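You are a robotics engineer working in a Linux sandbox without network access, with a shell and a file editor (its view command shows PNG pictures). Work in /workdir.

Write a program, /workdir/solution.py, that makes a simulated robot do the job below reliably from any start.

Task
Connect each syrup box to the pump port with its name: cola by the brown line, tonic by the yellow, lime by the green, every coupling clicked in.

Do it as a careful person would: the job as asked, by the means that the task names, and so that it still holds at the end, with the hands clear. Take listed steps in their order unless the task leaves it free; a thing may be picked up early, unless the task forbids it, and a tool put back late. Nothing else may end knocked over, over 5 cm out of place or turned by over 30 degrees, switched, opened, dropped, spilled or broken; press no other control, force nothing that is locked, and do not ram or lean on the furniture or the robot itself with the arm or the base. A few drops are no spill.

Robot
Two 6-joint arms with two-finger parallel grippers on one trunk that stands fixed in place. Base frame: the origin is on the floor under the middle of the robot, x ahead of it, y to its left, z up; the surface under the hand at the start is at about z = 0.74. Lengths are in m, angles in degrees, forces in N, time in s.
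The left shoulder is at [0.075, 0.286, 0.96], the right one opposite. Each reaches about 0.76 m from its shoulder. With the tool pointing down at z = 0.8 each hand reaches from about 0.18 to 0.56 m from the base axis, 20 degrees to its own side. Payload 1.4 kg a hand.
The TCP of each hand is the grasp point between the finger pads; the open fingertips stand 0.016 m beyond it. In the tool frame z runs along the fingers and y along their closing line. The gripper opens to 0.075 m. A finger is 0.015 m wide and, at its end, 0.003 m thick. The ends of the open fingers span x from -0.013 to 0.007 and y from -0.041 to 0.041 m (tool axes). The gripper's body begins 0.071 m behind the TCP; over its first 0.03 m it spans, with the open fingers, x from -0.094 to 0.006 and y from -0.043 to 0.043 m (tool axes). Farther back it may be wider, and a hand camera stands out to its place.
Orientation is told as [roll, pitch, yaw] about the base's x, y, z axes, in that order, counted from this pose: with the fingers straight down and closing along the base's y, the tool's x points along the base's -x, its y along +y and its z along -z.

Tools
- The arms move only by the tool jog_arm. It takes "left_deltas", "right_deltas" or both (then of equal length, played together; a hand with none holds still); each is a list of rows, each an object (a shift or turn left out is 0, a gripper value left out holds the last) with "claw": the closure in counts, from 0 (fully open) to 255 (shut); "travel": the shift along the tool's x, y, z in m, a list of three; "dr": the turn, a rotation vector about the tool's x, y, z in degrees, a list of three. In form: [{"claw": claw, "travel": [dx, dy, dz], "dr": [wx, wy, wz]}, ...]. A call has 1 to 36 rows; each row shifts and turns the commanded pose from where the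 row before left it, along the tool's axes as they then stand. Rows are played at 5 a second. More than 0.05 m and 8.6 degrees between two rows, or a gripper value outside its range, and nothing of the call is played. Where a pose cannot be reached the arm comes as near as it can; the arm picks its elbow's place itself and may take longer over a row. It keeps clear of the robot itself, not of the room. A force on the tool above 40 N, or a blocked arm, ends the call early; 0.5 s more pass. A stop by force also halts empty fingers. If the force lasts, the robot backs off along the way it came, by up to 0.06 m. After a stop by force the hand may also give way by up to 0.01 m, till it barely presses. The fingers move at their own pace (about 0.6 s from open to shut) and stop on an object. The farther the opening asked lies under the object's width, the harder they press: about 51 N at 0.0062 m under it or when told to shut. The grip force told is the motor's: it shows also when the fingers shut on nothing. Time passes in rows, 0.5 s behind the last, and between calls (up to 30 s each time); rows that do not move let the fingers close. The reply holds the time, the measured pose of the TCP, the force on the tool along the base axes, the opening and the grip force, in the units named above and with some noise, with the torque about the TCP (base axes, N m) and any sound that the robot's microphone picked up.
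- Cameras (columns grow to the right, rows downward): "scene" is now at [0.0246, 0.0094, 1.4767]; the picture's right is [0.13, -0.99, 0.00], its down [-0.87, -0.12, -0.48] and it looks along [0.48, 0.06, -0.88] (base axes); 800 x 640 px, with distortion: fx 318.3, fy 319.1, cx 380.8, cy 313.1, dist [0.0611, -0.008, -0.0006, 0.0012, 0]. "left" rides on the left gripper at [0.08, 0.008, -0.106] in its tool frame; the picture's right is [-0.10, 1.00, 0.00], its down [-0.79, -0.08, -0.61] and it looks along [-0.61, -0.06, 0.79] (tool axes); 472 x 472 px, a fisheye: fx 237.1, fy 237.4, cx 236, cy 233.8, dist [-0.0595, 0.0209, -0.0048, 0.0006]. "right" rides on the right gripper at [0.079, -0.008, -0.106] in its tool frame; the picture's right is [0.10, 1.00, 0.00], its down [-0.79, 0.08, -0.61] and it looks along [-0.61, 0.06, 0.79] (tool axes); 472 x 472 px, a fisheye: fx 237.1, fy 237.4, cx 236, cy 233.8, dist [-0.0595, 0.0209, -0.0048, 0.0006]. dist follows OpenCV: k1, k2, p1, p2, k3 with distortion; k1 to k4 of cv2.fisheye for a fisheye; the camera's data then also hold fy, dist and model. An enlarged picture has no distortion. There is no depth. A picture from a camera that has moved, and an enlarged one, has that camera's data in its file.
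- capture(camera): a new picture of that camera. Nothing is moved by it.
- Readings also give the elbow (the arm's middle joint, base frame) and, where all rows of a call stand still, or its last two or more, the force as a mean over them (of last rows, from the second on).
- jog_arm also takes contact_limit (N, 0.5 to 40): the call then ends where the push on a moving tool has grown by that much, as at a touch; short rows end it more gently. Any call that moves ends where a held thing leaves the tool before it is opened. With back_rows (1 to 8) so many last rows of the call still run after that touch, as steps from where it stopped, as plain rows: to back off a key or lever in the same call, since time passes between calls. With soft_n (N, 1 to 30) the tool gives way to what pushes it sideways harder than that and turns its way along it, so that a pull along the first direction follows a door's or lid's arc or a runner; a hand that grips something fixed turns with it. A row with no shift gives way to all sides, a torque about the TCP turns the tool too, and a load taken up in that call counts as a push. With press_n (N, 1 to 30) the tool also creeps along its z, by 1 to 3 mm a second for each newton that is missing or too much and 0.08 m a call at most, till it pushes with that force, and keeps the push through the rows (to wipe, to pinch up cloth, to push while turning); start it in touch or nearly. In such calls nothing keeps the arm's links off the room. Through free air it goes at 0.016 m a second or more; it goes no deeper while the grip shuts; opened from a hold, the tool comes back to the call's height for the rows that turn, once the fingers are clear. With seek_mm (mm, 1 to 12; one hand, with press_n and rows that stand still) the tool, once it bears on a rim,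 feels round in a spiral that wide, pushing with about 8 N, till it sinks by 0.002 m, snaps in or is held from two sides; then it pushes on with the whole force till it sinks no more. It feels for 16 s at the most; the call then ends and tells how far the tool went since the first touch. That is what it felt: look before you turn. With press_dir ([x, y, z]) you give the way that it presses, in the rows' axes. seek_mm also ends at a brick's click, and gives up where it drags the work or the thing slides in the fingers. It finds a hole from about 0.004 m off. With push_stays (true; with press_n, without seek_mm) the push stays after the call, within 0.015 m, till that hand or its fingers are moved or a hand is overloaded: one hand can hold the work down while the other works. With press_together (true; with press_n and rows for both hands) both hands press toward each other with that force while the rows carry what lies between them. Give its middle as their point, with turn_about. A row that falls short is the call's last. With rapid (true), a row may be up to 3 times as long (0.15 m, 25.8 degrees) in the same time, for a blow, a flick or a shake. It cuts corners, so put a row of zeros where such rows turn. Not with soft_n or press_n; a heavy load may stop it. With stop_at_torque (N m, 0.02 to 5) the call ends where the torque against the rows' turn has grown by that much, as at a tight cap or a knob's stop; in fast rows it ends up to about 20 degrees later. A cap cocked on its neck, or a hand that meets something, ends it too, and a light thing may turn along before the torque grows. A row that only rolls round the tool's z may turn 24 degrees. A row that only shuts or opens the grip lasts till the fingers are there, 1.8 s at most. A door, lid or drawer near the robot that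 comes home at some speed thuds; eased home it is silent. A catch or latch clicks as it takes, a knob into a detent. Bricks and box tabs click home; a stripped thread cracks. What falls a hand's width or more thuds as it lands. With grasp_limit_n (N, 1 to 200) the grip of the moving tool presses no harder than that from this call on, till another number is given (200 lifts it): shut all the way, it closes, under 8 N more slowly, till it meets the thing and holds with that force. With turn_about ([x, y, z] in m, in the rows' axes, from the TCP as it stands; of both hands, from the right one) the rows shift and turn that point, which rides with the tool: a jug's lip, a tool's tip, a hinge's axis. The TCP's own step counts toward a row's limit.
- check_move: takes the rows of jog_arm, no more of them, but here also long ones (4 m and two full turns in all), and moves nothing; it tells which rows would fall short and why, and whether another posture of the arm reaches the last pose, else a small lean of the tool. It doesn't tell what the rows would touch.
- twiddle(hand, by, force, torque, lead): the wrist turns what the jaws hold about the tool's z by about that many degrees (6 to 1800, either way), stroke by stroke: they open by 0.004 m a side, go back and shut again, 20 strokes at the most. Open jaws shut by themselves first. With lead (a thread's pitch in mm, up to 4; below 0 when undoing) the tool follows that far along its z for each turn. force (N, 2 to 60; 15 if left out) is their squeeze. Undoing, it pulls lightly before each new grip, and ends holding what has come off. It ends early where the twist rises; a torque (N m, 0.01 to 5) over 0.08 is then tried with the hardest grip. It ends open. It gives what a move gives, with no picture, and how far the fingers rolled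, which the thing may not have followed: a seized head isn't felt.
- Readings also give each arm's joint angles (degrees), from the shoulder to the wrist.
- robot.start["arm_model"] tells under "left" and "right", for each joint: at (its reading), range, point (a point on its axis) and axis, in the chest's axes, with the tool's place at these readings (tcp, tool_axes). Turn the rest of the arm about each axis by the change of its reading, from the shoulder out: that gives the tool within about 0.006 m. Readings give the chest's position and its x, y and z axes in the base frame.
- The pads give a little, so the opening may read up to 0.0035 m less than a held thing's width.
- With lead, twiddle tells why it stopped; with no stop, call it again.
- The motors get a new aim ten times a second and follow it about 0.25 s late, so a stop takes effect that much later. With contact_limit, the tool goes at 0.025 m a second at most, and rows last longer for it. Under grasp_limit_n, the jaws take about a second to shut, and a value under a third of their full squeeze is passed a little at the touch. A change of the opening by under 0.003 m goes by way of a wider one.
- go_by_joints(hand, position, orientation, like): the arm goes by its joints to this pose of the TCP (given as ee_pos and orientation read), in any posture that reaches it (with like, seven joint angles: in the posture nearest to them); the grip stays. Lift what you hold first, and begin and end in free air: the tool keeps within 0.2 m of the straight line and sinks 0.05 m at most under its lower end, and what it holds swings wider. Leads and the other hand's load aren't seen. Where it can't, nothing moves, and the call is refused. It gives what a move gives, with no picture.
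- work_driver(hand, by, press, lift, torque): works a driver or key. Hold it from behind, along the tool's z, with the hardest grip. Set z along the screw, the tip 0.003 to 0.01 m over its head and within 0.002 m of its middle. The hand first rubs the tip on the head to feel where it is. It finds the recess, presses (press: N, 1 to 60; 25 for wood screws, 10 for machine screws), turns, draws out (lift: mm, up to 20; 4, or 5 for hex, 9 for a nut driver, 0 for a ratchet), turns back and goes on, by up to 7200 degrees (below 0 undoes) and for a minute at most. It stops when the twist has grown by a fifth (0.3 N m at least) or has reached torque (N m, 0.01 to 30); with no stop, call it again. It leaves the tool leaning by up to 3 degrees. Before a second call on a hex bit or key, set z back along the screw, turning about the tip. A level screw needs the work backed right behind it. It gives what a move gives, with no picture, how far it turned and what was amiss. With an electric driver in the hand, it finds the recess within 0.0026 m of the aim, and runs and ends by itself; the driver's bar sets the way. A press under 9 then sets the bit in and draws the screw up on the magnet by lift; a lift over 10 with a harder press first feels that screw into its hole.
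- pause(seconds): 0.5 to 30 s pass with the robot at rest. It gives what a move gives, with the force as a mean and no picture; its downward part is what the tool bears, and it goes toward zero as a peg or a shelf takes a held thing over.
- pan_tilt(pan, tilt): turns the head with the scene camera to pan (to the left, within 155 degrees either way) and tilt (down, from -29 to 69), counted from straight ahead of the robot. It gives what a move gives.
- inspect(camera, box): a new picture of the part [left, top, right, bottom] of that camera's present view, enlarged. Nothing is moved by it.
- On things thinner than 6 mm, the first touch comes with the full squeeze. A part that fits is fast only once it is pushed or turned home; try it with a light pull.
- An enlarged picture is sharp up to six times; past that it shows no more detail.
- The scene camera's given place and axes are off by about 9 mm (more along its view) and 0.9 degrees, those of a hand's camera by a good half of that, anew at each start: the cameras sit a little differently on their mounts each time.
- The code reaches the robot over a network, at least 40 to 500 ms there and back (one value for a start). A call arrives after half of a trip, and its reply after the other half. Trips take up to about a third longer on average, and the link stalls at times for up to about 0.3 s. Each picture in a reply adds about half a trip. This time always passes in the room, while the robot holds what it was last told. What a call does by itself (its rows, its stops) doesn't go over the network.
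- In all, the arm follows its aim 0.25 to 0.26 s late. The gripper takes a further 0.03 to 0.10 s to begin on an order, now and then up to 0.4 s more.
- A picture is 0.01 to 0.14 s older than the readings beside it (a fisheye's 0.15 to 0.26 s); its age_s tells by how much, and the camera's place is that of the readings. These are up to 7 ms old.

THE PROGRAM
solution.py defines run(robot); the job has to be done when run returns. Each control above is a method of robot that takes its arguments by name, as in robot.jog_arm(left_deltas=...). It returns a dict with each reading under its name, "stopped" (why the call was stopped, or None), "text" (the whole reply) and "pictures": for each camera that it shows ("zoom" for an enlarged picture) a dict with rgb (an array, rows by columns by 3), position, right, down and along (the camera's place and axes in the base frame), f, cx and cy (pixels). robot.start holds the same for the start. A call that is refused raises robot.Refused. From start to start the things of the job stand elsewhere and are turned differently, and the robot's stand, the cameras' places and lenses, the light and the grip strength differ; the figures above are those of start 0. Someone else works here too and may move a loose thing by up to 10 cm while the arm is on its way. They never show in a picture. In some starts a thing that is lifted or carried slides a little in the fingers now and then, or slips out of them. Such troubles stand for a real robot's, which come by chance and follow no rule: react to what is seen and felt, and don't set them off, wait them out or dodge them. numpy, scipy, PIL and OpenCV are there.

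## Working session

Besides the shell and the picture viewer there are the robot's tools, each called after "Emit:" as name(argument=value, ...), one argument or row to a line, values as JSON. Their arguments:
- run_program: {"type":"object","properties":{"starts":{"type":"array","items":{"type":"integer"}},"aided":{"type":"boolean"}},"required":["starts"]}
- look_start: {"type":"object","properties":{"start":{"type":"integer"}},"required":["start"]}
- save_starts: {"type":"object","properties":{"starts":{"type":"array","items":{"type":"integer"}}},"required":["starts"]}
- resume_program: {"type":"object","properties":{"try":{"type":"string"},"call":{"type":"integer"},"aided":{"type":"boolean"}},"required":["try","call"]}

Start 0 reads:
t: 0.0
left_ee_pos: [0.2637, 0.0739, 0.9982]
left_orientation: [0.2, -0.6, -0.7]
left_wrist_force: [-0.2, -0.3, -0.3]
left_ft_torque: [0.02, 0.01, 0.0]
left_width: 0.0753
left_finger_force: 0.0
left_joint angles: [42.7, 13.8, 0.0, 84.8, 81.0, 90.5, 42.0]
left_elbow: [0.1225, 0.2443, 1.2178]
right_ee_pos: [0.3089, -0.2456, 0.9974]
right_orientation: [0.5, -0.2, 0.2]
right_wrist_force: [-0.2, -0.2, 0.1]
right_ft_torque: [0.01, -0.01, -0.03]
right_width: 0.0748
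right_finger_force: 0.1
right_joint angles: [10.3, 5.4, 0.0, 94.9, 79.4, 89.5, 10.1]
right_elbow: [0.1025, -0.2926, 1.2247]
chest position: [-0.0, 0.0001, 0.9599]
chest axes: [[1.0, -0.0004, 0.0], [0.0004, 1.0, 0.0], [0.0, 0.0, 1.0]]
head pan, tilt: [7.6, 61.4]
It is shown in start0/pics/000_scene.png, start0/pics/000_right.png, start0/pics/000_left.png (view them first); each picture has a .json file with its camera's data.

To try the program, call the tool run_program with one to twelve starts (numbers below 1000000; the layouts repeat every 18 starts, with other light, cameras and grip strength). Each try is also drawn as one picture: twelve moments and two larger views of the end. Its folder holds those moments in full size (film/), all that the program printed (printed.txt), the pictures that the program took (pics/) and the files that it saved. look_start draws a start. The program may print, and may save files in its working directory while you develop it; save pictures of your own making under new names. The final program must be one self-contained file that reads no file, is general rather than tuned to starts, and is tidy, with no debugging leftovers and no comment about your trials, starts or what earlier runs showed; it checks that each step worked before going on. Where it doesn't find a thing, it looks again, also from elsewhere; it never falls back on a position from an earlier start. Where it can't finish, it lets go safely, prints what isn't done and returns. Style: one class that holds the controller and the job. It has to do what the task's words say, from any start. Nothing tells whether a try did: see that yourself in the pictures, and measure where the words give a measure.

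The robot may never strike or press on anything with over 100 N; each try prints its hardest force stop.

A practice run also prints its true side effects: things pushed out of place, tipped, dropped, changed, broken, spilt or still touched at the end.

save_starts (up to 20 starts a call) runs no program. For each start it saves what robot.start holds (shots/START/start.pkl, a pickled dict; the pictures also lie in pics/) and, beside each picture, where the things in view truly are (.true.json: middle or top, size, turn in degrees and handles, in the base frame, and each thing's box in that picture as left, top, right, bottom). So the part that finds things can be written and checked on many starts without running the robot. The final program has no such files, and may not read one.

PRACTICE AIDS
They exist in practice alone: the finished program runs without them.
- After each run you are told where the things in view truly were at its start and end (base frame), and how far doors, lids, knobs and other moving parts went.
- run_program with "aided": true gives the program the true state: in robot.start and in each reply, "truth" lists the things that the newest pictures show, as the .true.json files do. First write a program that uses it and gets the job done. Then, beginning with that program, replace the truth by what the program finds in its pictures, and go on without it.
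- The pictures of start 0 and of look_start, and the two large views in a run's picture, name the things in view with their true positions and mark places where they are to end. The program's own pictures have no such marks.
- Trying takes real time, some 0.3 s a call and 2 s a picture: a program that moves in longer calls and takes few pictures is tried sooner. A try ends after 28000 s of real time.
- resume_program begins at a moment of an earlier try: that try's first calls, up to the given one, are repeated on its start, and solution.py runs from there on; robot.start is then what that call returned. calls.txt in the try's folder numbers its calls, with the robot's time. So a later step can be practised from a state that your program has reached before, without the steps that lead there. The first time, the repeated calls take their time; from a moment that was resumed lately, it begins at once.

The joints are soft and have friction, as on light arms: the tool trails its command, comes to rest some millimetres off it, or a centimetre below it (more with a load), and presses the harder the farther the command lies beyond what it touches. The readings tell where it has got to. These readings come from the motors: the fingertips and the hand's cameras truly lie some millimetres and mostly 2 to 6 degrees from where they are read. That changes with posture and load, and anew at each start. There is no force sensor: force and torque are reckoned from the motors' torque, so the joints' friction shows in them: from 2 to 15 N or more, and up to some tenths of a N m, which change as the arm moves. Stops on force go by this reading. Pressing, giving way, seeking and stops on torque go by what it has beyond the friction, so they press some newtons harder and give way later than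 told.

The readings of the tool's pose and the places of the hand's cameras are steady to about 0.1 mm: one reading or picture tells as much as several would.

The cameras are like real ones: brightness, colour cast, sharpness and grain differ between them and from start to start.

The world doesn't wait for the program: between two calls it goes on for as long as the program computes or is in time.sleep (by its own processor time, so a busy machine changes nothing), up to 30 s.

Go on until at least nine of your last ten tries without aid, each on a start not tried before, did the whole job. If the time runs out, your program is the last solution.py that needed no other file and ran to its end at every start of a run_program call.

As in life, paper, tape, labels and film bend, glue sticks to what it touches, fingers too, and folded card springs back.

```bash
cd /workdir; ls -laR . | head -50; nproc; free -g; python3 -V; pip list 2>/dev/null | head -60
```

```text
.:
total 16
drwxr-xr-x  4 agent agent 4096 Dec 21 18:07 .
drwxr-xr-x 22 root  root  4096 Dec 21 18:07 ..
drwxr-xr-x  2 agent agent 4096 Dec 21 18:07 pics
drwxr-xr-x  3 agent agent 4096 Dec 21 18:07 start0

./pics:
total 8
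drwxr-xr-x 2 agent agent 4096 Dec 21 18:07 .
drwxr-xr-x 4 agent agent 4096 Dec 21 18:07 ..

./start0:
total 12
drwxr-xr-x 3 agent agent 4096 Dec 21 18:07 .
drwxr-xr-x 4 agent agent 4096 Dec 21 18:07 ..
drwxr-xr-x 2 agent agent 4096 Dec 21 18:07 pics

./start0/pics:
total 1248
drwxr-xr-x 2 agent agent   4096 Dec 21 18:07 .
drwxr-xr-x 3 agent agent   4096 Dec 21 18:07 ..
-rw-r--r-- 1 agent agent    276 Jan  1  1970 000_left.json
-rw-r--r-- 1 agent agent 300390 Jan  1  1970 000_left.png
-rw-r--r-- 1 agent agent    275 Jan  1  1970 000_right.json
-rw-r--r-- 1 agent agent 318572 Jan  1  1970 000_right.png
-rw-r--r-- 1 agent agent    274 Jan  1  1970 000_scene.json
-rw-r--r-- 1 agent agent 631832 Jan  1  1970 000_scene.png
2
               total        used        free      shared  buff/cache   available
Mem:               3           0           3           0           0           3
Swap:              0           0           0
Python 3.13.15
```

View /workdir/start0/pics/000_scene.png

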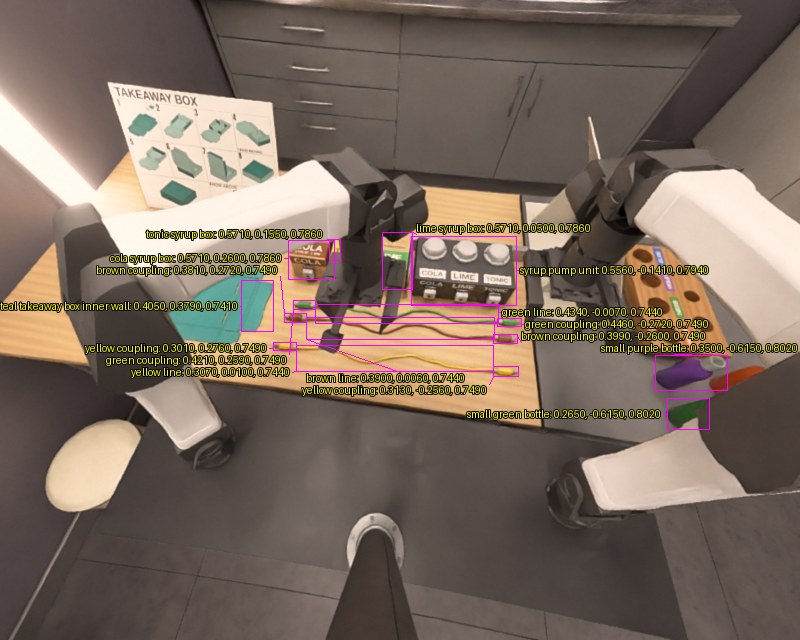

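View /workdir/start0/pics/000_right.png

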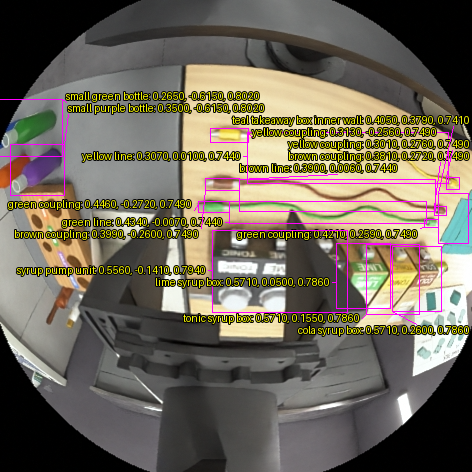

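View /workdir/start0/pics/000_left.png

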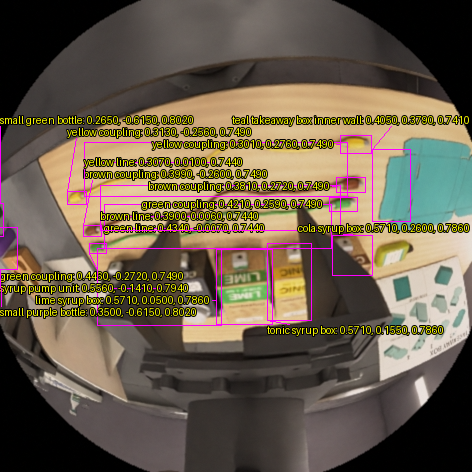

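Emit:
save_starts(
  starts=[0,1,2,3,4,5,6,7,8,9,10,11,12,13,14,15,16,17],
)

```text
shots/0: start.pkl, pics/000_scene.true.json, pics/000_right.true.json, pics/000_left.true.json
shots/1: start.pkl, pics/000_scene.true.json, pics/000_right.true.json, pics/000_left.true.json
shots/2: start.pkl, pics/000_scene.true.json, pics/000_right.true.json, pics/000_left.true.json
shots/3: start.pkl, pics/000_scene.true.json, pics/000_right.true.json, pics/000_left.true.json
shots/4: start.pkl, pics/000_scene.true.json, pics/000_right.true.json, pics/000_left.true.json
shots/5: start.pkl, pics/000_scene.true.json, pics/000_right.true.json, pics/000_left.true.json
shots/6: start.pkl, pics/000_scene.true.json, pics/000_right.true.json, pics/000_left.true.json
shots/7: start.pkl, pics/000_scene.true.json, pics/000_right.true.json, pics/000_left.true.json
shots/8: start.pkl, pics/000_scene.true.json, pics/000_right.true.json, pics/000_left.true.json
shots/9: start.pkl, pics/000_scene.true.json, pics/000_right.true.json, pics/000_left.true.json
shots/10: start.pkl, pics/000_scene.true.json, pics/000_right.true.json, pics/000_left.true.json
shots/11: start.pkl, pics/000_scene.true.json, pics/000_right.true.json, pics/000_left.true.json
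shots/12: start.pkl, pics/000_scene.true.json, pics/000_right.true.json, pics/000_left.true.json
shots/13: start.pkl, pics/000_scene.true.json, pics/000_right.true.json, pics/000_left.true.json
shots/14: start.pkl, pics/000_scene.true.json, pics/000_right.true.json, pics/000_left.true.json
shots/15: start.pkl, pics/000_scene.true.json, pics/000_right.true.json, pics/000_left.true.json
shots/16: start.pkl, pics/000_scene.true.json, pics/000_right.true.json, pics/000_left.true.json
shots/17: start.pkl, pics/000_scene.true.json, pics/000_right.true.json, pics/000_left.true.json
```

```bash
cd /workdir; cat start0/pics/*.json; python3 -c "
import cv2, numpy, scipy, PIL; print(cv2.__version__, numpy.__version__, scipy.__version__, PIL.__version__)
import importlib
for m in ['matplotlib','torch','sklearn','skimage','mujoco','numba']:
    try:
        importlib.import_module(m); print(m,'ok')
    except Exception as e: print(m,'no')
"; which gcc g++ cc; fc-list | head
```

```text
{"position": [0.1851, 0.0835, 1.1037], "right": [0.1085, 0.9941, 0.0036], "down": [0.7789, -0.0873, 0.6211], "along": [0.6178, -0.0647, -0.7837], "f": 237.1, "cx": 236.0, "cy": 233.8, "fy": 237.4, "dist": [-0.0595, 0.0209, -0.0048, 0.0006], "model": "fisheye", "age_s": 0.188}{"position": [0.2294, -0.2551, 1.1026], "right": [-0.1009, 0.9948, 0.0089], "down": [0.7839, 0.074, 0.6164], "along": [0.6125, 0.0692, -0.7874], "f": 237.1, "cx": 236.0, "cy": 233.8, "fy": 237.4, "dist": [-0.0595, 0.0209, -0.0048, 0.0006], "model": "fisheye", "age_s": 0.214}{"position": [0.0246, 0.0094, 1.4767], "right": [0.1316, -0.9913, 0.0], "down": [-0.87, -0.1155, -0.4793], "along": [0.4752, 0.0631, -0.8776], "f": 318.3, "cx": 380.8, "cy": 313.1, "fy": 319.1, "dist": [0.0611, -0.008, -0.0006, 0.0012, 0], "model": "radial", "age_s":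 0.108}4.12.0 2.3.5 1.16.1 12.3.0
matplotlib no
torch no
sklearn no
skimage no
mujoco ok
numba nowhich: no gcc in (/usr/local/sbin:/usr/local/bin:/usr/sbin:/usr/bin:/sbin:/bin)
which: no g++ in (/usr/local/sbin:/usr/local/bin:/usr/sbin:/usr/bin:/sbin:/bin)
which: no cc in (/usr/local/sbin:/usr/local/bin:/usr/sbin:/usr/bin:/sbin:/bin)
bash: fc-list: command not found
```

```bash
cd /workdir; ls -R shots/0; cat shots/0/pics/000_scene.true.json; echo; python3 -c "
import pickle
s=pickle.load(open('shots/0/start.pkl','rb'))
for k,v in s.items():
    if k=='pictures':
        for c,p in v.items(): print(c,{a:(b.shape if hasattr(b,'shape') and a=='rgb' else b) for a,b in p.items()})
    else: print(k,':',v)
"
```

```text
shots/0:
pics
start.pkl

shots/0/pics:
000_left.json
000_left.png
000_left.true.json
000_right.json
000_right.png
000_right.true.json
000_scene.json
000_scene.png
000_scene.true.json
{"time_s": 0.0, "things": [{"name": "green line", "centre": [0.434, -0.007, 0.744], "corners": [[0.445, -0.246, 0.749], [0.445, -0.246, 0.749], [0.422, 0.233, 0.749], [0.422, 0.233, 0.749]], "top_z": 0.749, "box": [315, 304, 498, 323]}, {"name": "green coupling", "centre": [0.421, 0.259, 0.749], "size": [0.018, 0.018, 0.056], "yaw": 180.0, "tilt": 90, "foot_top_z": [0.74, 0.758], "box": [293, 300, 315, 309]}, {"name": "green coupling", "centre": [0.446, -0.272, 0.749], "size": [0.018, 0.018, 0.056], "yaw": 180.0, "tilt": 90, "foot_top_z": [0.74, 0.758], "box": [497, 318, 521, 326]}, {"name": "brown line", "centre": [0.39, 0.006, 0.744], "corners": [[0.398, -0.234, 0.749], [0.398, -0.234, 0.749], [0.382, 0.246, 0.749], [0.382, 0.246, 0.749]], "top_z": 0.749, "box": [306, 317, 494, 339]}, {"name": "brown coupling", "centre": [0.381, 0.272, 0.749], "size": [0.018, 0.018, 0.056], "yaw":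 179.0, "tilt": 90, "foot_top_z": [0.74, 0.758], "box": [284, 313, 306, 322]}, {"name": "brown coupling", "centre": [0.399, -0.26, 0.749], "size": [0.018, 0.018, 0.056], "yaw": 179.0, "tilt": 90, "foot_top_z": [0.74, 0.758], "box": [493, 334, 517, 343]}, {"name": "yellow line", "centre": [0.307, 0.01, 0.744], "corners": [[0.313, -0.23, 0.749], [0.313, -0.23, 0.749], [0.302, 0.25, 0.749], [0.302, 0.25, 0.749]], "top_z": 0.749, "box": [296, 345, 493, 371]}, {"name": "yellow coupling", "centre": [0.301, 0.276, 0.749], "size": [0.018, 0.018, 0.056], "yaw": 178.0, "tilt": 90, "foot_top_z": [0.74, 0.758], "box": [273, 342, 296, 350]}, {"name": "yellow coupling", "centre": [0.313, -0.256, 0.749], "size": [0.018, 0.018, 0.056], "yaw": 179.0, "tilt": 90, "foot_top_z": [0.74, 0.758], "box": [493, 366, 518, 376]}, {"name": "syrup pump unit", "centre": [0.556, -0.141, 0.794], "size": [0.25, 0.162, 0.108], "yaw": -89.0, "tilt": 0, "foot_top_z": [0.74, 0.848], "box": [411, 236, 516, 305]}, {"name": "lime syrup box", "centre": [0.571, 0.05, 0.786], "size": [0.095, 0.162, 0.092], "yaw": -90.0, "tilt": 0, "foot_top_z": [0.74, 0.832], "box": [382, 232, 412, 289]}, {"name": "tonic syrup box", "centre": [0.571, 0.155, 0.786], "size": [0.095, 0.162, 0.092], "yaw": -90.0, "tilt": 0, "foot_top_z": [0.74, 0.832], "box": [329, 239, 340, 260]}, {"name": "teal takeaway box inner wall", "centre": [0.405, 0.379, 0.741], "handles": [[0.405, 0.368, 0.741]], "moves": "turns", "axis": [-1.0, 0.0, 0.0], "pivot": [0.405, 0.398, 0.741], "now": 0.0, "shut_open": [90.0, 0.0], "box": [241, 280, 273, 331]}, {"name": "cola syrup box", "centre": [0.571, 0.26, 0.786], "size": [0.095, 0.162, 0.092], "yaw": -90.0, "tilt": 0, "foot_top_z": [0.74, 0.832], "box": [288, 240, 334, 279]}, {"name": "small purple bottle",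 "centre": [0.35, -0.615, 0.802], "size": [0.046, 0.046, 0.125], "yaw": 5.0, "tilt": 0, "foot_top_z": [0.74, 0.865], "box": [655, 355, 727, 390]}, {"name": "small green bottle", "centre": [0.265, -0.615, 0.802], "size": [0.046, 0.046, 0.125], "yaw": -14.0, "tilt": 0, "foot_top_z": [0.74, 0.865], "box": [667, 398, 709, 429]}]}
stopped : None
text : t: 0.0
left_ee_pos: [0.2637, 0.0739, 0.9982]
left_orientation: [0.2, -0.6, -0.7]
left_wrist_force: [-0.2, -0.3, -0.3]
left_ft_torque: [0.02, 0.01, 0.0]
left_width: 0.0753
left_finger_force: 0.0
left_joint angles: [42.7, 13.8, 0.0, 84.8, 81.0, 90.5, 42.0]
left_elbow: [0.1225, 0.2443, 1.2178]
right_ee_pos: [0.3089, -0.2456, 0.9974]
right_orientation: [0.5, -0.2, 0.2]
right_wrist_force: [-0.2, -0.2, 0.1]
right_ft_torque: [0.01, -0.01, -0.03]
right_width: 0.0748
right_finger_force: 0.1
right_joint angles: [10.3, 5.4, 0.0, 94.9, 79.4, 89.5, 10.1]
right_elbow: [0.1025, -0.2926, 1.2247]
chest position: [-0.0, 0.0001, 0.9599]
chest axes: [[1.0, -0.0004, 0.0], [0.0004, 1.0, 0.0], [0.0, 0.0, 1.0]]
head pan, tilt: [7.6, 61.4]
t : 0.0
left_ee_pos : [0.2637, 0.0739, 0.9982]
left_orientation : [0.2, -0.6, -0.7]
left_wrist_force : [-0.2, -0.3, -0.3]
left_ft_torque : [0.02, 0.01, 0.0]
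left_width : 0.0753
left_finger_force : 0.0
left_joint angles : [42.7, 13.8, 0.0, 84.8, 81.0, 90.5, 42.0]
left_elbow : [0.1225, 0.2443, 1.2178]
right_ee_pos : [0.3089, -0.2456, 0.9974]
right_orientation : [0.5, -0.2, 0.2]
right_wrist_force : [-0.2, -0.2, 0.1]
right_ft_torque : [0.01, -0.01, -0.03]
right_width : 0.0748
right_finger_force : 0.1
right_joint angles : [10.3, 5.4, 0.0, 94.9, 79.4, 89.5, 10.1]
right_elbow : [0.1025, -0.2926, 1.2247]
chest position : [-0.0, 0.0001, 0.9599]
chest axes : [[1.0, -0.0004, 0.0], [0.0004, 1.0, 0.0], [0.0, 0.0, 1.0]]
head pan, tilt : [7.6, 61.4]
scene {'position': array([0.0246, 0.0094, 1.4767]), 'right': array([ 0.1316, -0.9913,  0.    ]), 'down': array([-0.87  , -0.1155, -0.4793]), 'along': array([ 0.4752,  0.0631, -0.8776]), 'f': 318.3, 'cx': 380.8, 'cy': 313.1, 'fy': 319.1, 'dist': array([ 0.0611, -0.008 , -0.0006,  0.0012,  0.    ]), 'model': 'radial', 'age_s': 0.108, 'rgb': (640, 800, 3)}
right {'position': array([ 0.2294, -0.2551,  1.1026]), 'right': array([-0.1009,  0.9948,  0.0089]), 'down': array([0.7839, 0.074 , 0.6164]), 'along': array([ 0.6125,  0.0692, -0.7874]), 'f': 237.1, 'cx': 236.0, 'cy': 233.8, 'fy': 237.4, 'dist': array([-0.0595,  0.0209, -0.0048,  0.0006]), 'model': 'fisheye', 'age_s': 0.214, 'rgb': (472, 472, 3)}
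left {'position': array([0.1851, 0.0835, 1.1037]), 'right': array([0.1085, 0.9941, 0.0036]), 'down': array([ 0.7789, -0.0873,  0.6211]), 'along': array([ 0.6178, -0.0647, -0.7837]), 'f': 237.1, 'cx': 236.0, 'cy': 233.8, 'fy': 237.4, 'dist': array([-0.0595,  0.0209, -0.0048,  0.0006]), 'model': 'fisheye', 'age_s': 0.188, 'rgb': (472, 472, 3)}
arm_model : {'left': {'at': [42.69, 13.82, 0.0, 84.78, 81.05, 90.54, 42.04], 'range': [[-148.0, 173.0], [-88.0, 118.0], [0.0, 0.0], [2.0, 175.0], [-88.0, 88.0], [2.0, 178.0], [-118.0, 118.0]], 'point': [[0.06, 0.3, -0.0409], [0.0747, 0.2864, 0.0], [0.0747, 0.2864, 0.0], [0.121, 0.2437, 0.2564], [0.3057, 0.0733, 0.279], [0.3351, 0.0462, 0.2052], [0.3064, 0.0731, 0.1697]], 'axis': [[0.0, 0.0, -1.0], [0.678, 0.735, 0.0], [0.0, 0.0, 0.0], [0.678, 0.735, 0.0], [0.678, 0.735, 0.0], [0.735, -0.678, 0.006], [-0.0108, -0.0029, 0.9999]], 'slides': [False, False, False, False, False, False, False], 'tcp': [0.2639, 0.074, 0.0382], 'tool_axes': [[-0.9999, 0.0114, -0.0108], [0.0114, 0.9999, 0.003], [0.0108, 0.0029, -0.9999]]}, 'right': {'at': [10.27, 5.44, 0.0, 94.88, 79.38, 89.5, 10.09], 'range': [[-148.0, 173.0], [-88.0, 118.0], [0.0, 0.0], [2.0, 175.0], [-88.0, 88.0], [2.0, 178.0], [-118.0, 118.0]], 'point': [[0.06, -0.3, -0.0409], [0.0797, -0.2964, 0.0], [0.0797, -0.2964, 0.0], [0.1043, -0.2919, 0.2628], [0.3521, -0.247, 0.2779], [0.3913, -0.2399, 0.2041], [0.3526, -0.2467, 0.1686]], 'axis': [[0.0, 0.0, 1.0], [-0.1783, 0.984, 0.0], [0.0, 0.0, 0.0], [-0.1783, 0.984, 0.0], [-0.1783, 0.984, 0.0], [-0.984, -0.1783, -0.0051], [0.0035, 0.0095, -1.0]], 'slides': [False, False, False, False, False, False, False], 'tcp': [0.309, -0.2456, 0.0375], 'tool_axes': [[-1.0, -0.0032, -0.0035], [-0.0033, 1.0, 0.0094], [0.0035, 0.0095, -1.0]]}}
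```

```bash
cd /workdir; mkdir -p tools v; cat > tools/starts.py <<'E'
import pickle,json,cv2,numpy as np
ims=[]
for i in range(18):
    s=pickle.load(open(f'shots/{i}/start.pkl','rb'))
    T={}
    for c in ['scene','left','right']:
        for t in json.load(open(f'shots/{i}/pics/000_{c}.true.json'))['things']:
            T[(t['name'],tuple(t['centre']))]=t
    print('---',i,s['left_ee_pos'],s['right_ee_pos'],s['head pan, tilt'],s['chest position'],s['pictures']['scene']['position'],s['pictures']['scene']['f'],s['pictures']['left']['f'])
    for k in sorted(T):
        t=T[k]
        if 'line' in k[0]: continue
        print('  ',k[0],t['centre'],t.get('size') if 'coupling' not in k[0] else '',t.get('yaw'))
    im=s['pictures']['scene']['rgb'][130:450,130:660].copy()
    cv2.putText(im,str(i),(5,25),0,1,(255,0,0),2)
    ims.append(im)
for j in range(2):
    cv2.imwrite(f'v/starts{j}.png',np.vstack([np.hstack(ims[j*9+r*3:j*9+r*3+3]) for r in range(3)])[:,:,::-1])
E
python3 tools/starts.py
```

```text
--- 0 [0.2637, 0.0739, 0.9982] [0.3089, -0.2456, 0.9974] [7.6, 61.4] [-0.0, 0.0001, 0.9599] [0.0246 0.0094 1.4767] 318.3 237.1
   brown coupling [0.381, 0.272, 0.749]  179.0
   brown coupling [0.399, -0.26, 0.749]  179.0
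   cola syrup box [0.571, 0.26, 0.786] [0.095, 0.162, 0.092] -90.0
   green coupling [0.421, 0.259, 0.749]  180.0
   green coupling [0.446, -0.272, 0.749]  180.0
   lime syrup box [0.571, 0.05, 0.786] [0.095, 0.162, 0.092] -90.0
   small green bottle [0.265, -0.615, 0.802] [0.046, 0.046, 0.125] -14.0
   small purple bottle [0.35, -0.615, 0.802] [0.046, 0.046, 0.125] 5.0
   syrup pump unit [0.556, -0.141, 0.794] [0.25, 0.162, 0.108] -89.0
   teal takeaway box inner wall [0.405, 0.379, 0.741] None None
   tonic syrup box [0.571, 0.155, 0.786] [0.095, 0.162, 0.092] -90.0
   yellow coupling [0.301, 0.276, 0.749]  178.0
   yellow coupling [0.313, -0.256, 0.749]  179.0
--- 1 [0.2906, 0.1629, 0.9974] [0.3051, -0.1355, 0.9974] [15.5, 60.6] [-0.0001, 0.0001, 0.9599] [0.0236 0.0193 1.4776] 330.1 237.1
   brown coupling [0.424, 0.376, 0.749]  178.0
   brown coupling [0.432, -0.156, 0.749]  178.0
   cola syrup box [0.621, 0.36, 0.786] [0.095, 0.162, 0.092] -90.0
   green coupling [0.47, -0.183, 0.749]  173.0
   green coupling [0.503, 0.348, 0.749]  174.0
   lime syrup box [0.621, 0.15, 0.786] [0.095, 0.162, 0.092] -90.0
   small green bottle [0.315, -0.515, 0.802] [0.046, 0.046, 0.125] -14.0
   small purple bottle [0.4, -0.515, 0.802] [0.046, 0.046, 0.125] 5.0
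   syrup pump unit [0.607, -0.07, 0.794] [0.25, 0.162, 0.108] -96.0
   teal takeaway box inner wall [0.455, 0.479, 0.741] None None
   tonic syrup box [0.621, 0.255, 0.786] [0.095, 0.162, 0.092] -90.0
   yellow coupling [0.341, 0.35, 0.749]  -180.0
   yellow coupling [0.372, -0.181, 0.749]  -179.0
--- 2 [0.2673, 0.0582, 0.9989] [0.3244, -0.2243, 0.9973] [-7.6, 58.9] [-0.0, -0.0002, 0.9601] [ 0.0278 -0.0099  1.4799] 328.6 237.1
   brown coupling [0.38, -0.28, 0.749]  176.0
   brown coupling [0.386, 0.252, 0.749]  177.0
   cola syrup box [0.571, 0.21, 0.786] [0.095, 0.162, 0.092] -90.0
   green coupling [0.422, -0.281, 0.749]  175.0
   green coupling [0.437, 0.25, 0.749]  176.0
   lime syrup box [0.571, 0.0, 0.786] [0.095, 0.162, 0.092] -90.0
   syrup pump unit [0.556, -0.21, 0.794] [0.25, 0.162, 0.108] -88.0
   teal takeaway box inner wall [0.405, 0.329, 0.741] None None
   teal takeaway box left front ear [0.307, 0.373, 0.741] None None
   teal takeaway box wall top [0.405, 0.351, 0.741] None None
   tonic syrup box [0.571, 0.105, 0.786] [0.095, 0.162, 0.092] -90.0
   yellow coupling [0.306, 0.202, 0.749]  177.0
   yellow coupling [0.31, -0.33, 0.749]  178.0
--- 3 [0.268, 0.0563, 0.9988] [0.2738, -0.1908, 1.0319] [-3.0, 57.9] [-0.0, -0.0, 0.9598] [ 0.0296 -0.004   1.4812] 292.1 237.1
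   brown coupling [0.32, 0.252, 0.749]  -177.0
   brown coupling [0.429, -0.267, 0.749]  -174.0
   green coupling [0.473, 0.279, 0.749]  178.0
   green coupling [0.478, -0.253, 0.749]  177.0
   lime syrup box [0.621, 0.05, 0.786] [0.095, 0.162, 0.092] -90.0
   syrup pump unit [0.594, -0.17, 0.794] [0.25, 0.162, 0.108] -87.0
   tonic syrup box [0.621, 0.155, 0.786] [0.095, 0.162, 0.092] -90.0
   yellow coupling [0.353, -0.219, 0.749]  -106.0
   yellow coupling [0.423, 0.305, 0.749]  179.0
--- 4 [0.2686, 0.0523, 0.9986] [0.2847, -0.1717, 0.997] [4.2, 57.5] [0.0001, 0.0001, 0.9599] [0.0302 0.0055 1.4818] 389.0 237.1
   brown coupling [0.435, -0.266, 0.749]  177.0
   brown coupling [0.435, 0.266, 0.749]  178.0
   green coupling [0.474, -0.225, 0.749]  174.0
   green coupling [0.497, 0.306, 0.749]  175.0
   lime syrup box [0.621, 0.05, 0.786] [0.095, 0.162, 0.092] -90.0
   syrup pump unit [0.616, -0.171, 0.794] [0.25, 0.162, 0.108] -89.0
   tonic syrup box [0.621, 0.155, 0.786] [0.095, 0.162, 0.092] -90.0
   yellow coupling [0.346, -0.26, 0.749]  172.0
   yellow coupling [0.397, 0.27, 0.749]  171.0
--- 5 [0.3074, 0.1338, 0.9977] [0.2869, -0.1702, 0.9969] [-1.5, 61.1] [0.0001, 0.0, 0.9599] [ 0.0256 -0.0019  1.4772] 328.5 237.1
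   brown coupling [0.374, 0.321, 0.749]  177.0
   brown coupling [0.376, -0.211, 0.749]  177.0
   cola syrup box [0.566, 0.311, 0.786] [0.095, 0.162, 0.092] -90.0
   green coupling [0.42, -0.22, 0.749]  176.0
   green coupling [0.425, 0.312, 0.749]  177.0
   lime syrup box [0.571, 0.1, 0.786] [0.095, 0.162, 0.092] -90.0
   syrup pump unit [0.537, -0.109, 0.794] [0.25, 0.162, 0.108] -90.0
   teal takeaway box inner wall [0.405, 0.429, 0.741] None None
   teal takeaway box left front ear [0.307, 0.473, 0.741] None None
   teal takeaway box wall top [0.405, 0.451, 0.741] None None
   tonic syrup box [0.571, 0.205, 0.786] [0.095, 0.162, 0.092] -90.0
   yellow coupling [0.259, -0.234, 0.749]  173.0
   yellow coupling [0.304, 0.296, 0.749]  172.0
--- 6 [0.3126, 0.1165, 0.9989] [0.3005, -0.1458, 1.0207] [5.7, 60.9] [0.0001, -0.0001, 0.9601] [0.0255 0.0072 1.4774] 328.2 237.1
   brown coupling [0.375, 0.299, 0.749]  178.0
   brown coupling [0.382, -0.233, 0.749]  178.0
   cola syrup box [0.571, 0.31, 0.786] [0.095, 0.162, 0.092] -90.0
   green coupling [0.421, -0.233, 0.749]  176.0
   green coupling [0.434, 0.299, 0.749]  176.0
   lime syrup box [0.571, 0.1, 0.786] [0.095, 0.162, 0.092] -90.0
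   syrup pump unit [0.562, -0.125, 0.794] [0.25, 0.162, 0.108] -90.0
   teal takeaway box inner wall [0.405, 0.429, 0.741] None None
   teal takeaway box left front ear [0.307, 0.473, 0.741] None None
   teal takeaway box wall top [0.405, 0.451, 0.741] None None
   tonic syrup box [0.571, 0.205, 0.786] [0.095, 0.162, 0.092] -90.0
   yellow coupling [0.284, -0.236, 0.749]  176.0
   yellow coupling [0.292, 0.296, 0.749]  176.0
--- 7 [0.2988, 0.1454, 0.9975] [0.2996, -0.1532, 0.9999] [4.3, 59.9] [-0.0, 0.0001, 0.96] [0.027  0.0054 1.4786] 372.5 237.1
   brown coupling [0.384, 0.33, 0.749]  177.0
   brown coupling [0.386, -0.202, 0.749]  177.0
   cola syrup box [0.571, 0.31, 0.786] [0.095, 0.162, 0.092] -90.0
   green coupling [0.428, -0.205, 0.749]  177.0
   green coupling [0.429, 0.327, 0.749]  177.0
   lime syrup box [0.571, 0.1, 0.786] [0.095, 0.162, 0.092] -90.0
   syrup pump unit [0.547, -0.094, 0.794] [0.25, 0.162, 0.108] -92.0
   teal takeaway box inner wall [0.405, 0.429, 0.741] None None
   teal takeaway box left front ear [0.307, 0.473, 0.741] None None
   teal takeaway box wall top [0.405, 0.451, 0.741] None None
   tonic syrup box [0.571, 0.205, 0.786] [0.095, 0.162, 0.092] -90.0
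   yellow coupling [0.28, -0.211, 0.749]  173.0
   yellow coupling [0.321, 0.319, 0.749]  172.0
--- 8 [0.2728, 0.4477, 0.9959] [0.2819, -0.1762, 0.9974] [10.9, 54.4] [-0.0001, 0.0001, 0.9601] [0.0327 0.0152 1.486 ] 373.3 237.1
   brown coupling [0.424, -0.192, 0.749]  175.0
   brown coupling [0.438, 0.34, 0.749]  176.0
   green coupling [0.476, -0.236, 0.749]  176.0
   green coupling [0.48, 0.296, 0.749]  177.0
   teal takeaway box [0.455, 0.578, 0.741] [0.158, 0.168, 0.003] 0.0
   teal takeaway box front wall [0.455, 0.474, 0.741] None None
   teal takeaway box inner wall [0.455, 0.429, 0.741] None None
   teal takeaway box left back ear [0.357, 0.681, 0.741] None None
   teal takeaway box left front ear [0.357, 0.473, 0.741] None None
   teal takeaway box left side [0.357, 0.578, 0.741] None None
   teal takeaway box wall top [0.455, 0.451, 0.741] None None
   yellow coupling [0.34, -0.226, 0.749]  172.0
   yellow coupling [0.391, 0.304, 0.749]  171.0
--- 9 [0.2292, 0.5032, 0.994] [0.2887, -0.4178, 0.9937] [20.9, 57.1] [-0.0001, 0.0001, 0.9601] [0.0257 0.0274 1.4822] 331.1 237.1
   brown coupling [0.375, 0.446, 0.749]  180.0
   brown coupling [0.4, -0.086, 0.749]  180.0
   green coupling [0.441, -0.12, 0.749]  176.0
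   green coupling [0.453, 0.412, 0.749]  176.0
   small blue bottle [0.265, -0.575, 0.802] [0.046, 0.046, 0.125] -7.0
   small green bottle [0.265, -0.465, 0.802] [0.046, 0.046, 0.125] -14.0
   small orange bottle [0.35, -0.575, 0.802] [0.046, 0.046, 0.125] 9.0
   small purple bottle [0.35, -0.465, 0.802] [0.046, 0.046, 0.125] 5.0
   teal takeaway box inner wall [0.405, 0.529, 0.741] None None
   teal takeaway box left front ear [0.307, 0.573, 0.741] None None
   teal takeaway box wall top [0.405, 0.551, 0.741] None None
   yellow coupling [0.336, 0.435, 0.749]  177.0
   yellow coupling [0.341, -0.097, 0.749]  178.0
--- 10 [0.2724, 0.4544, 0.9948] [0.257, -0.4753, 0.9941] [3.9, 51.2] [-0.0001, -0.0001, 0.9603] [0.0377 0.0057 1.4905] 330.5 237.1
   brown coupling [0.435, -0.216, 0.749]  177.0
   brown coupling [0.435, 0.316, 0.749]  178.0
   green coupling [0.471, -0.223, 0.749]  177.0
   green coupling [0.473, 0.309, 0.749]  177.0
   small blue bottle [0.315, -0.675, 0.802] [0.046, 0.046, 0.125] -7.0
   small green bottle [0.315, -0.565, 0.802] [0.046, 0.046, 0.125] -14.0
   small purple bottle [0.4, -0.565, 0.802] [0.046, 0.046, 0.125] 5.0
   teal takeaway box front wall [0.455, 0.474, 0.741] None None
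   teal takeaway box left front ear [0.357, 0.473, 0.741] None None
   teal takeaway box left side [0.357, 0.578, 0.741] None None
   teal takeaway box wall top [0.455, 0.451, 0.741] None None
   yellow coupling [0.33, 0.334, 0.749]  -176.0
   yellow coupling [0.396, -0.194, 0.749]  -175.0
--- 11 [0.2629, 0.0657, 0.9989] [0.2396, -0.4899, 0.9961] [2.3, 55.9] [-0.0001, 0.0001, 0.9601] [0.0322 0.0031 1.4839] 358.7 237.1
   brown coupling [0.444, -0.252, 0.749]  176.0
   brown coupling [0.447, 0.28, 0.749]  177.0
   green coupling [0.482, -0.227, 0.749]  174.0
   green coupling [0.513, 0.304, 0.749]  174.0
   lime syrup box [0.621, 0.05, 0.786] [0.095, 0.162, 0.092] -90.0
   small blue bottle [0.315, -0.725, 0.802] [0.046, 0.046, 0.125] -7.0
   small green bottle [0.315, -0.615, 0.802] [0.046, 0.046, 0.125] -14.0
   small orange bottle [0.4, -0.725, 0.802] [0.046, 0.046, 0.125] 9.0
   small purple bottle [0.4, -0.615, 0.802] [0.046, 0.046, 0.125] 5.0
   teal takeaway box inner wall [0.455, 0.379, 0.741] None None
   tonic syrup box [0.621, 0.155, 0.786] [0.095, 0.162, 0.092] -90.0
   yellow coupling [0.332, -0.239, 0.749]  172.0
   yellow coupling [0.381, 0.291, 0.749]  172.0
--- 12 [0.2596, 0.0896, 0.9986] [0.2896, -0.1656, 0.9976] [8.6, 60.8] [0.0001, 0.0001, 0.9603] [0.0252 0.0107 1.4775] 385.8 237.1
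   brown coupling [0.385, -0.216, 0.749]  177.0
   brown coupling [0.385, 0.316, 0.749]  178.0
   cola syrup box [0.571, 0.31, 0.786] [0.095, 0.162, 0.092] -90.0
   green coupling [0.424, -0.217, 0.749]  176.0
   green coupling [0.436, 0.315, 0.749]  176.0
   lime syrup box [0.571, 0.1, 0.786] [0.095, 0.162, 0.092] -90.0
   syrup pump unit [0.554, -0.119, 0.794] [0.25, 0.162, 0.108] -96.0
   teal takeaway box inner wall [0.405, 0.429, 0.741] None None
   tonic syrup box [0.571, 0.205, 0.786] [0.095, 0.162, 0.092] -90.0
   yellow coupling [0.314, -0.187, 0.749]  175.0
   yellow coupling [0.332, 0.345, 0.749]  175.0
--- 13 [0.2583, 0.093, 0.9973] [0.2897, -0.1671, 0.9964] [4.2, 57.8] [0.0001, -0.0, 0.9599] [0.0297 0.0056 1.4813] 375.2 237.1
   brown coupling [0.423, -0.252, 0.749]  176.0
   brown coupling [0.432, 0.28, 0.749]  176.0
   green coupling [0.469, -0.254, 0.749]  175.0
   green coupling [0.488, 0.278, 0.749]  175.0
   lime syrup box [0.621, 0.05, 0.786] [0.095, 0.162, 0.092] -90.0
   syrup pump unit [0.6, -0.161, 0.794] [0.25, 0.162, 0.108] -95.0
   teal takeaway box inner wall [0.455, 0.379, 0.741] None None
   teal takeaway box left front ear [0.357, 0.423, 0.741] None None
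   teal takeaway box wall top [0.455, 0.401, 0.741] None None
   tonic syrup box [0.621, 0.155, 0.786] [0.095, 0.162, 0.092] -90.0
   yellow coupling [0.345, -0.261, 0.749]  174.0
   yellow coupling [0.373, 0.27, 0.749]  174.0
--- 14 [0.2594, 0.0796, 0.996] [0.3179, -0.2327, 0.9975] [3.9, 58.8] [-0.0, -0.0001, 0.9599] [0.0284 0.005  1.48  ] 377.4 237.1
   brown coupling [0.426, -0.259, 0.749]  175.0
   brown coupling [0.444, 0.272, 0.749]  175.0
   green coupling [0.482, -0.276, 0.749]  177.0
   green coupling [0.482, 0.256, 0.749]  178.0
   lime syrup box [0.621, 0.05, 0.786] [0.095, 0.162, 0.092] -90.0
   small green bottle [0.315, -0.615, 0.802] [0.046, 0.046, 0.125] -14.0
   syrup pump unit [0.593, -0.162, 0.794] [0.25, 0.162, 0.108] -89.0
   teal takeaway box inner wall [0.455, 0.379, 0.741] None None
   teal takeaway box left front ear [0.357, 0.423, 0.741] None None
   teal takeaway box wall top [0.455, 0.401, 0.741] None None
   tonic syrup box [0.621, 0.155, 0.786] [0.095, 0.162, 0.092] -90.0
   yellow coupling [0.321, -0.271, 0.749]  171.0
   yellow coupling [0.377, 0.258, 0.749]  171.0
--- 15 [0.2841, 0.178, 0.9968] [0.2555, -0.0947, 0.9973] [20.8, 64.4] [-0.0001, 0.0001, 0.96] [0.0167 0.0237 1.4732] 310.4 237.1
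   brown coupling [0.374, 0.384, 0.749]  179.0
   brown coupling [0.391, -0.147, 0.749]  179.0
   cola syrup box [0.571, 0.36, 0.786] [0.095, 0.162, 0.092] -90.0
   green coupling [0.422, 0.349, 0.749]  179.0
   green coupling [0.436, -0.183, 0.749]  178.0
   lime syrup box [0.571, 0.15, 0.786] [0.095, 0.162, 0.092] -90.0
   syrup pump unit [0.556, -0.051, 0.794] [0.25, 0.162, 0.108] -90.0
   teal takeaway box inner wall [0.405, 0.479, 0.741] None None
   teal takeaway box left front ear [0.307, 0.523, 0.741] None None
   teal takeaway box wall top [0.405, 0.501, 0.741] None None
   tonic syrup box [0.571, 0.255, 0.786] [0.095, 0.162, 0.092] -90.0
   yellow coupling [0.278, 0.385, 0.749]  -176.0
   yellow coupling [0.347, -0.143, 0.749]  -175.0
--- 16 [0.291, 0.161, 1.0183] [0.2866, -0.4257, 0.9956] [9.7, 57.7] [0.0, -0.0002, 0.96] [0.0289 0.0129 1.4815] 325.3 237.1
   bitters stand [0.615, -0.505, 0.76] [0.31, 0.16, 0.04] 0.0
   brown coupling [0.444, -0.104, 0.749]  177.0
   brown coupling [0.445, 0.428, 0.749]  177.0
   green coupling [0.482, -0.126, 0.749]  177.0
   green coupling [0.482, 0.406, 0.749]  178.0
   lime syrup box [0.621, 0.2, 0.786] [0.095, 0.162, 0.092] -90.0
   small blue bottle [0.315, -0.575, 0.802] [0.046, 0.046, 0.125] -7.0
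   small green bottle [0.315, -0.465, 0.802] [0.046, 0.046, 0.125] -14.0
   small orange bottle [0.4, -0.575, 0.802] [0.046, 0.046, 0.125] 9.0
   small purple bottle [0.4, -0.465, 0.802] [0.046, 0.046, 0.125] 5.0
   syrup pump unit [0.596, 0.004, 0.794] [0.25, 0.162, 0.108] -94.0
   yellow coupling [0.345, 0.426, 0.749]  -179.0
   yellow coupling [0.381, -0.104, 0.749]  -179.0
--- 17 [0.2624, 0.0694, 0.9984] [0.2928, -0.1568, 1.0297] [1.9, 60.4] [-0.0001, 0.0, 0.9599] [0.0264 0.0024 1.4779] 290.4 237.1
   brown coupling [0.282, -0.231, 0.749]  169.0
   brown coupling [0.405, 0.286, 0.749]  168.0
   green coupling [0.445, -0.178, 0.749]  176.0
   green coupling [0.452, 0.354, 0.749]  177.0
   lime syrup box [0.571, 0.1, 0.786] [0.095, 0.162, 0.092] -90.0
   syrup pump unit [0.554, -0.121, 0.794] [0.25, 0.162, 0.108] -89.0
   tonic syrup box [0.571, 0.205, 0.786] [0.095, 0.162, 0.092] -90.0
   yellow coupling [0.312, 0.308, 0.749]  157.0
   yellow coupling [0.399, -0.185, 0.749]  -53.0
```

View /workdir/v/starts0.png

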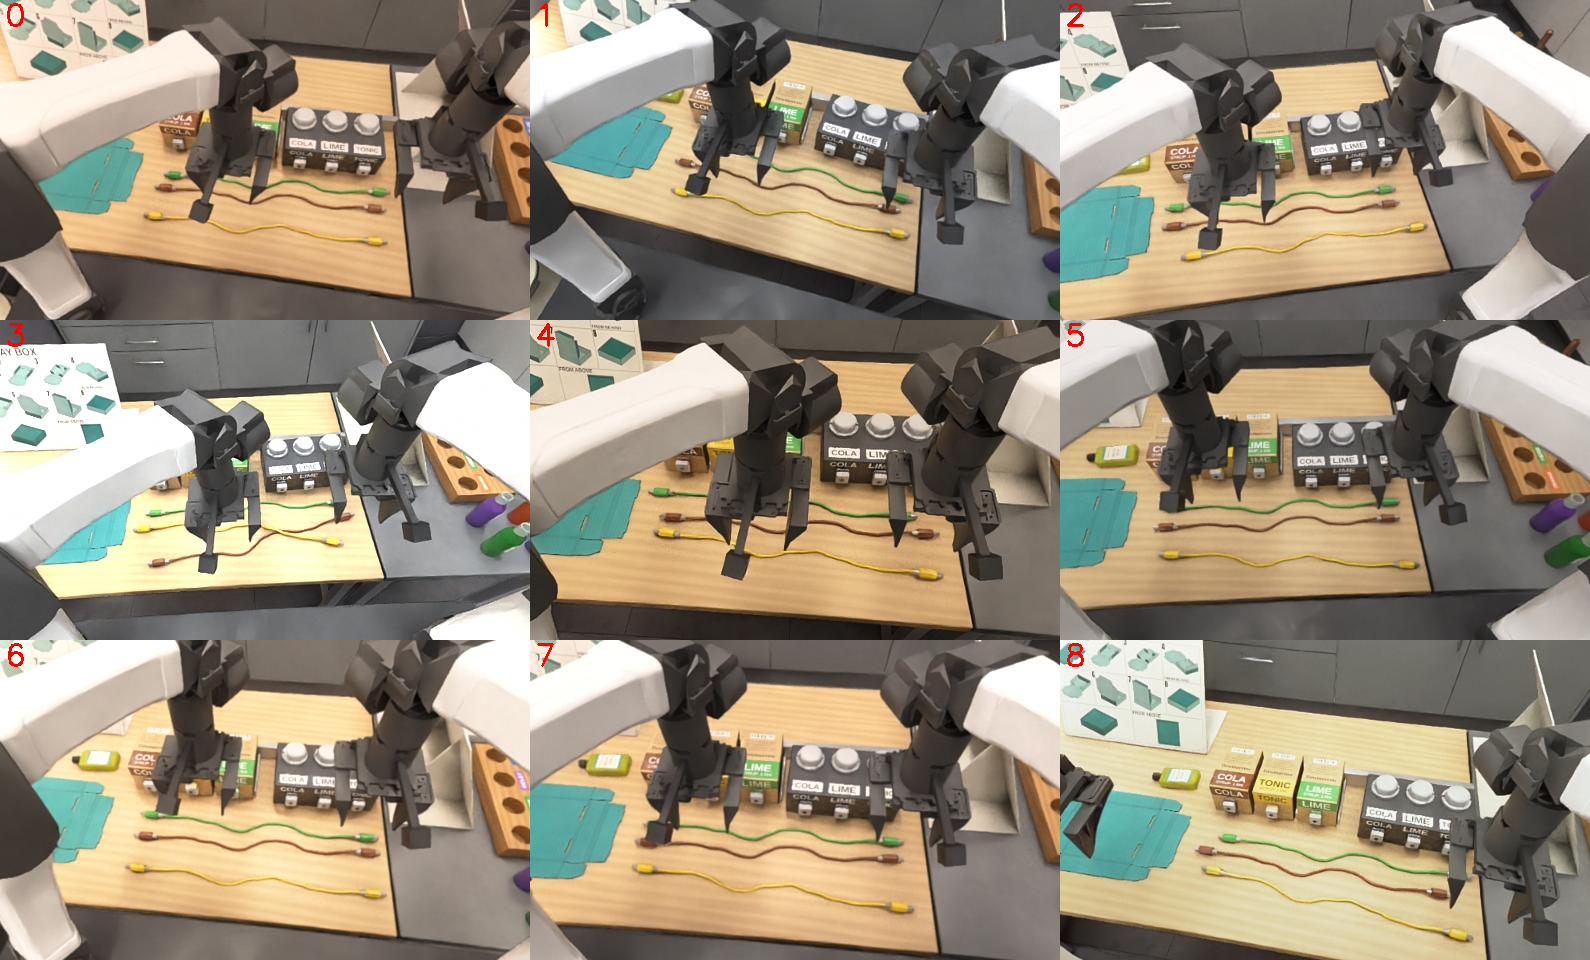

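View /workdir/v/starts1.png

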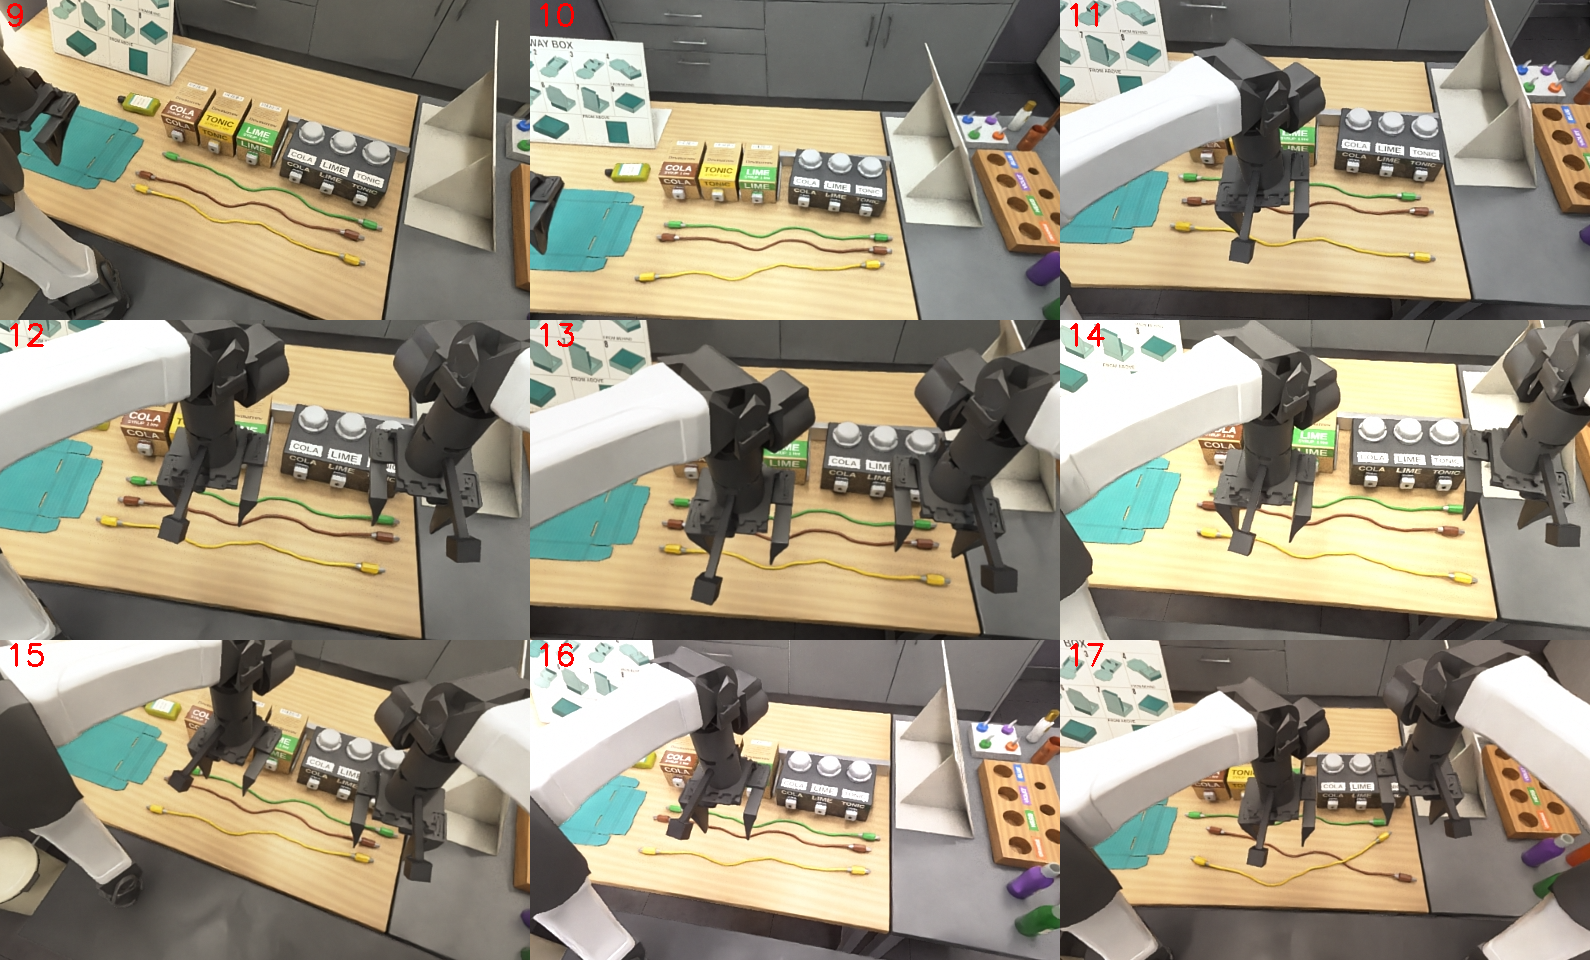

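```bash
cd /workdir; cat > solution.py <<'E'
import numpy as np, pickle
from scipy.spatial.transform import Rotation as Rot
R0=np.diag([-1.,1,-1])
def ori(rpy): return Rot.from_euler('xyz',rpy,degrees=True).as_matrix()@R0
def run(robot):
    s=robot.start
    cmd={h:(np.array(s[h+'_ee_pos']),ori(s[h+'_orientation'])) for h in('left','right')}
    def move(h,p,rpy,claw=None,step=0.04,**kw):
        p0,Ra=cmd[h]; Rb=ori(rpy); p=np.array(p)
        rv=Rot.from_matrix(Ra.T@Rb).as_rotvec()
        n=int(max(1,np.ceil(np.linalg.norm(p-p0)/step),np.ceil(np.degrees(np.linalg.norm(rv))/8)))
        rows=[];R=Ra
        for i in range(n):
            r={'travel':(R.T@(p-p0)/n).tolist(),'dr':np.degrees(rv/n).tolist()}
            if claw is not None: r['claw']=claw
            rows.append(r);R=R@Rot.from_rotvec(rv/n).as_matrix()
        o=robot.jog_arm(**{h+'_deltas':rows},**kw)
        cmd[h]=(p,Rb)
        print('move',h,p,rpy,'->',o[h+'_ee_pos'],o[h+'_orientation'],o[h+'_wrist_force'],o[h+'_joint angles'],o['stopped'],list(o['pictures']),o['t'])
        return o
    o=robot.inspect(camera='scene',box=[250,250,400,370]); print(o['text']); print({k:v for k,v in o['pictures']['zoom'].items() if k!='rgb'},o['pictures']['zoom']['rgb'].shape)
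    o=robot.inspect(camera='scene',box=[380,260,510,365])
    o=move('right',[0.38,-0.15,0.90],[0,-20,0]); print(o['text'])
    o=robot.capture(camera='right'); print(o['text'])
    o=move('right',[0.44,-0.12,0.82],[0,-30,0])
    o=robot.capture(camera='right')
    o=move('right',[0.47,-0.12,0.785],[0,-30,0],claw=190)
    o=robot.capture(camera='right')
    o=robot.inspect(camera='right',box=[176,160,296,280]);print({k:v for k,v in o['pictures']['zoom'].items() if k!='rgb'},o['pictures']['zoom']['rgb'].shape)
    o=move('right',[0.42,-0.2,0.83],[0,-30,0],claw=0)
    o=move('right',[0.435,-0.2,0.80],[0,-30,-90])
    o=robot.capture(camera='right')
    o=robot.inspect(camera='right',box=[156,160,316,320])
    o=move('right',[0.435,-0.2,0.90],[0,-30,-90])
    o=move('right',[0.35,-0.3,0.95],[0,0,0])
    o=move('left',[0.38,0.2,0.90],[0,-20,0])
    o=robot.capture(camera='left')
    o=move('left',[0.47,0.2,0.80],[0,-30,0])
    o=robot.capture(camera='left')
    o=robot.inspect(camera='left',box=[176,160,296,280])
    o=move('left',[0.44,0.2,0.80],[0,-30,0])
    o=move('left',[0.47,0.25,0.80],[0,-30,-60])
    o=robot.capture(camera='left')
    o=robot.inspect(camera='left',box=[156,160,316,320])
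    print(o['truth'] if 'truth' in o else None)
E
```

```text
(no output)
```

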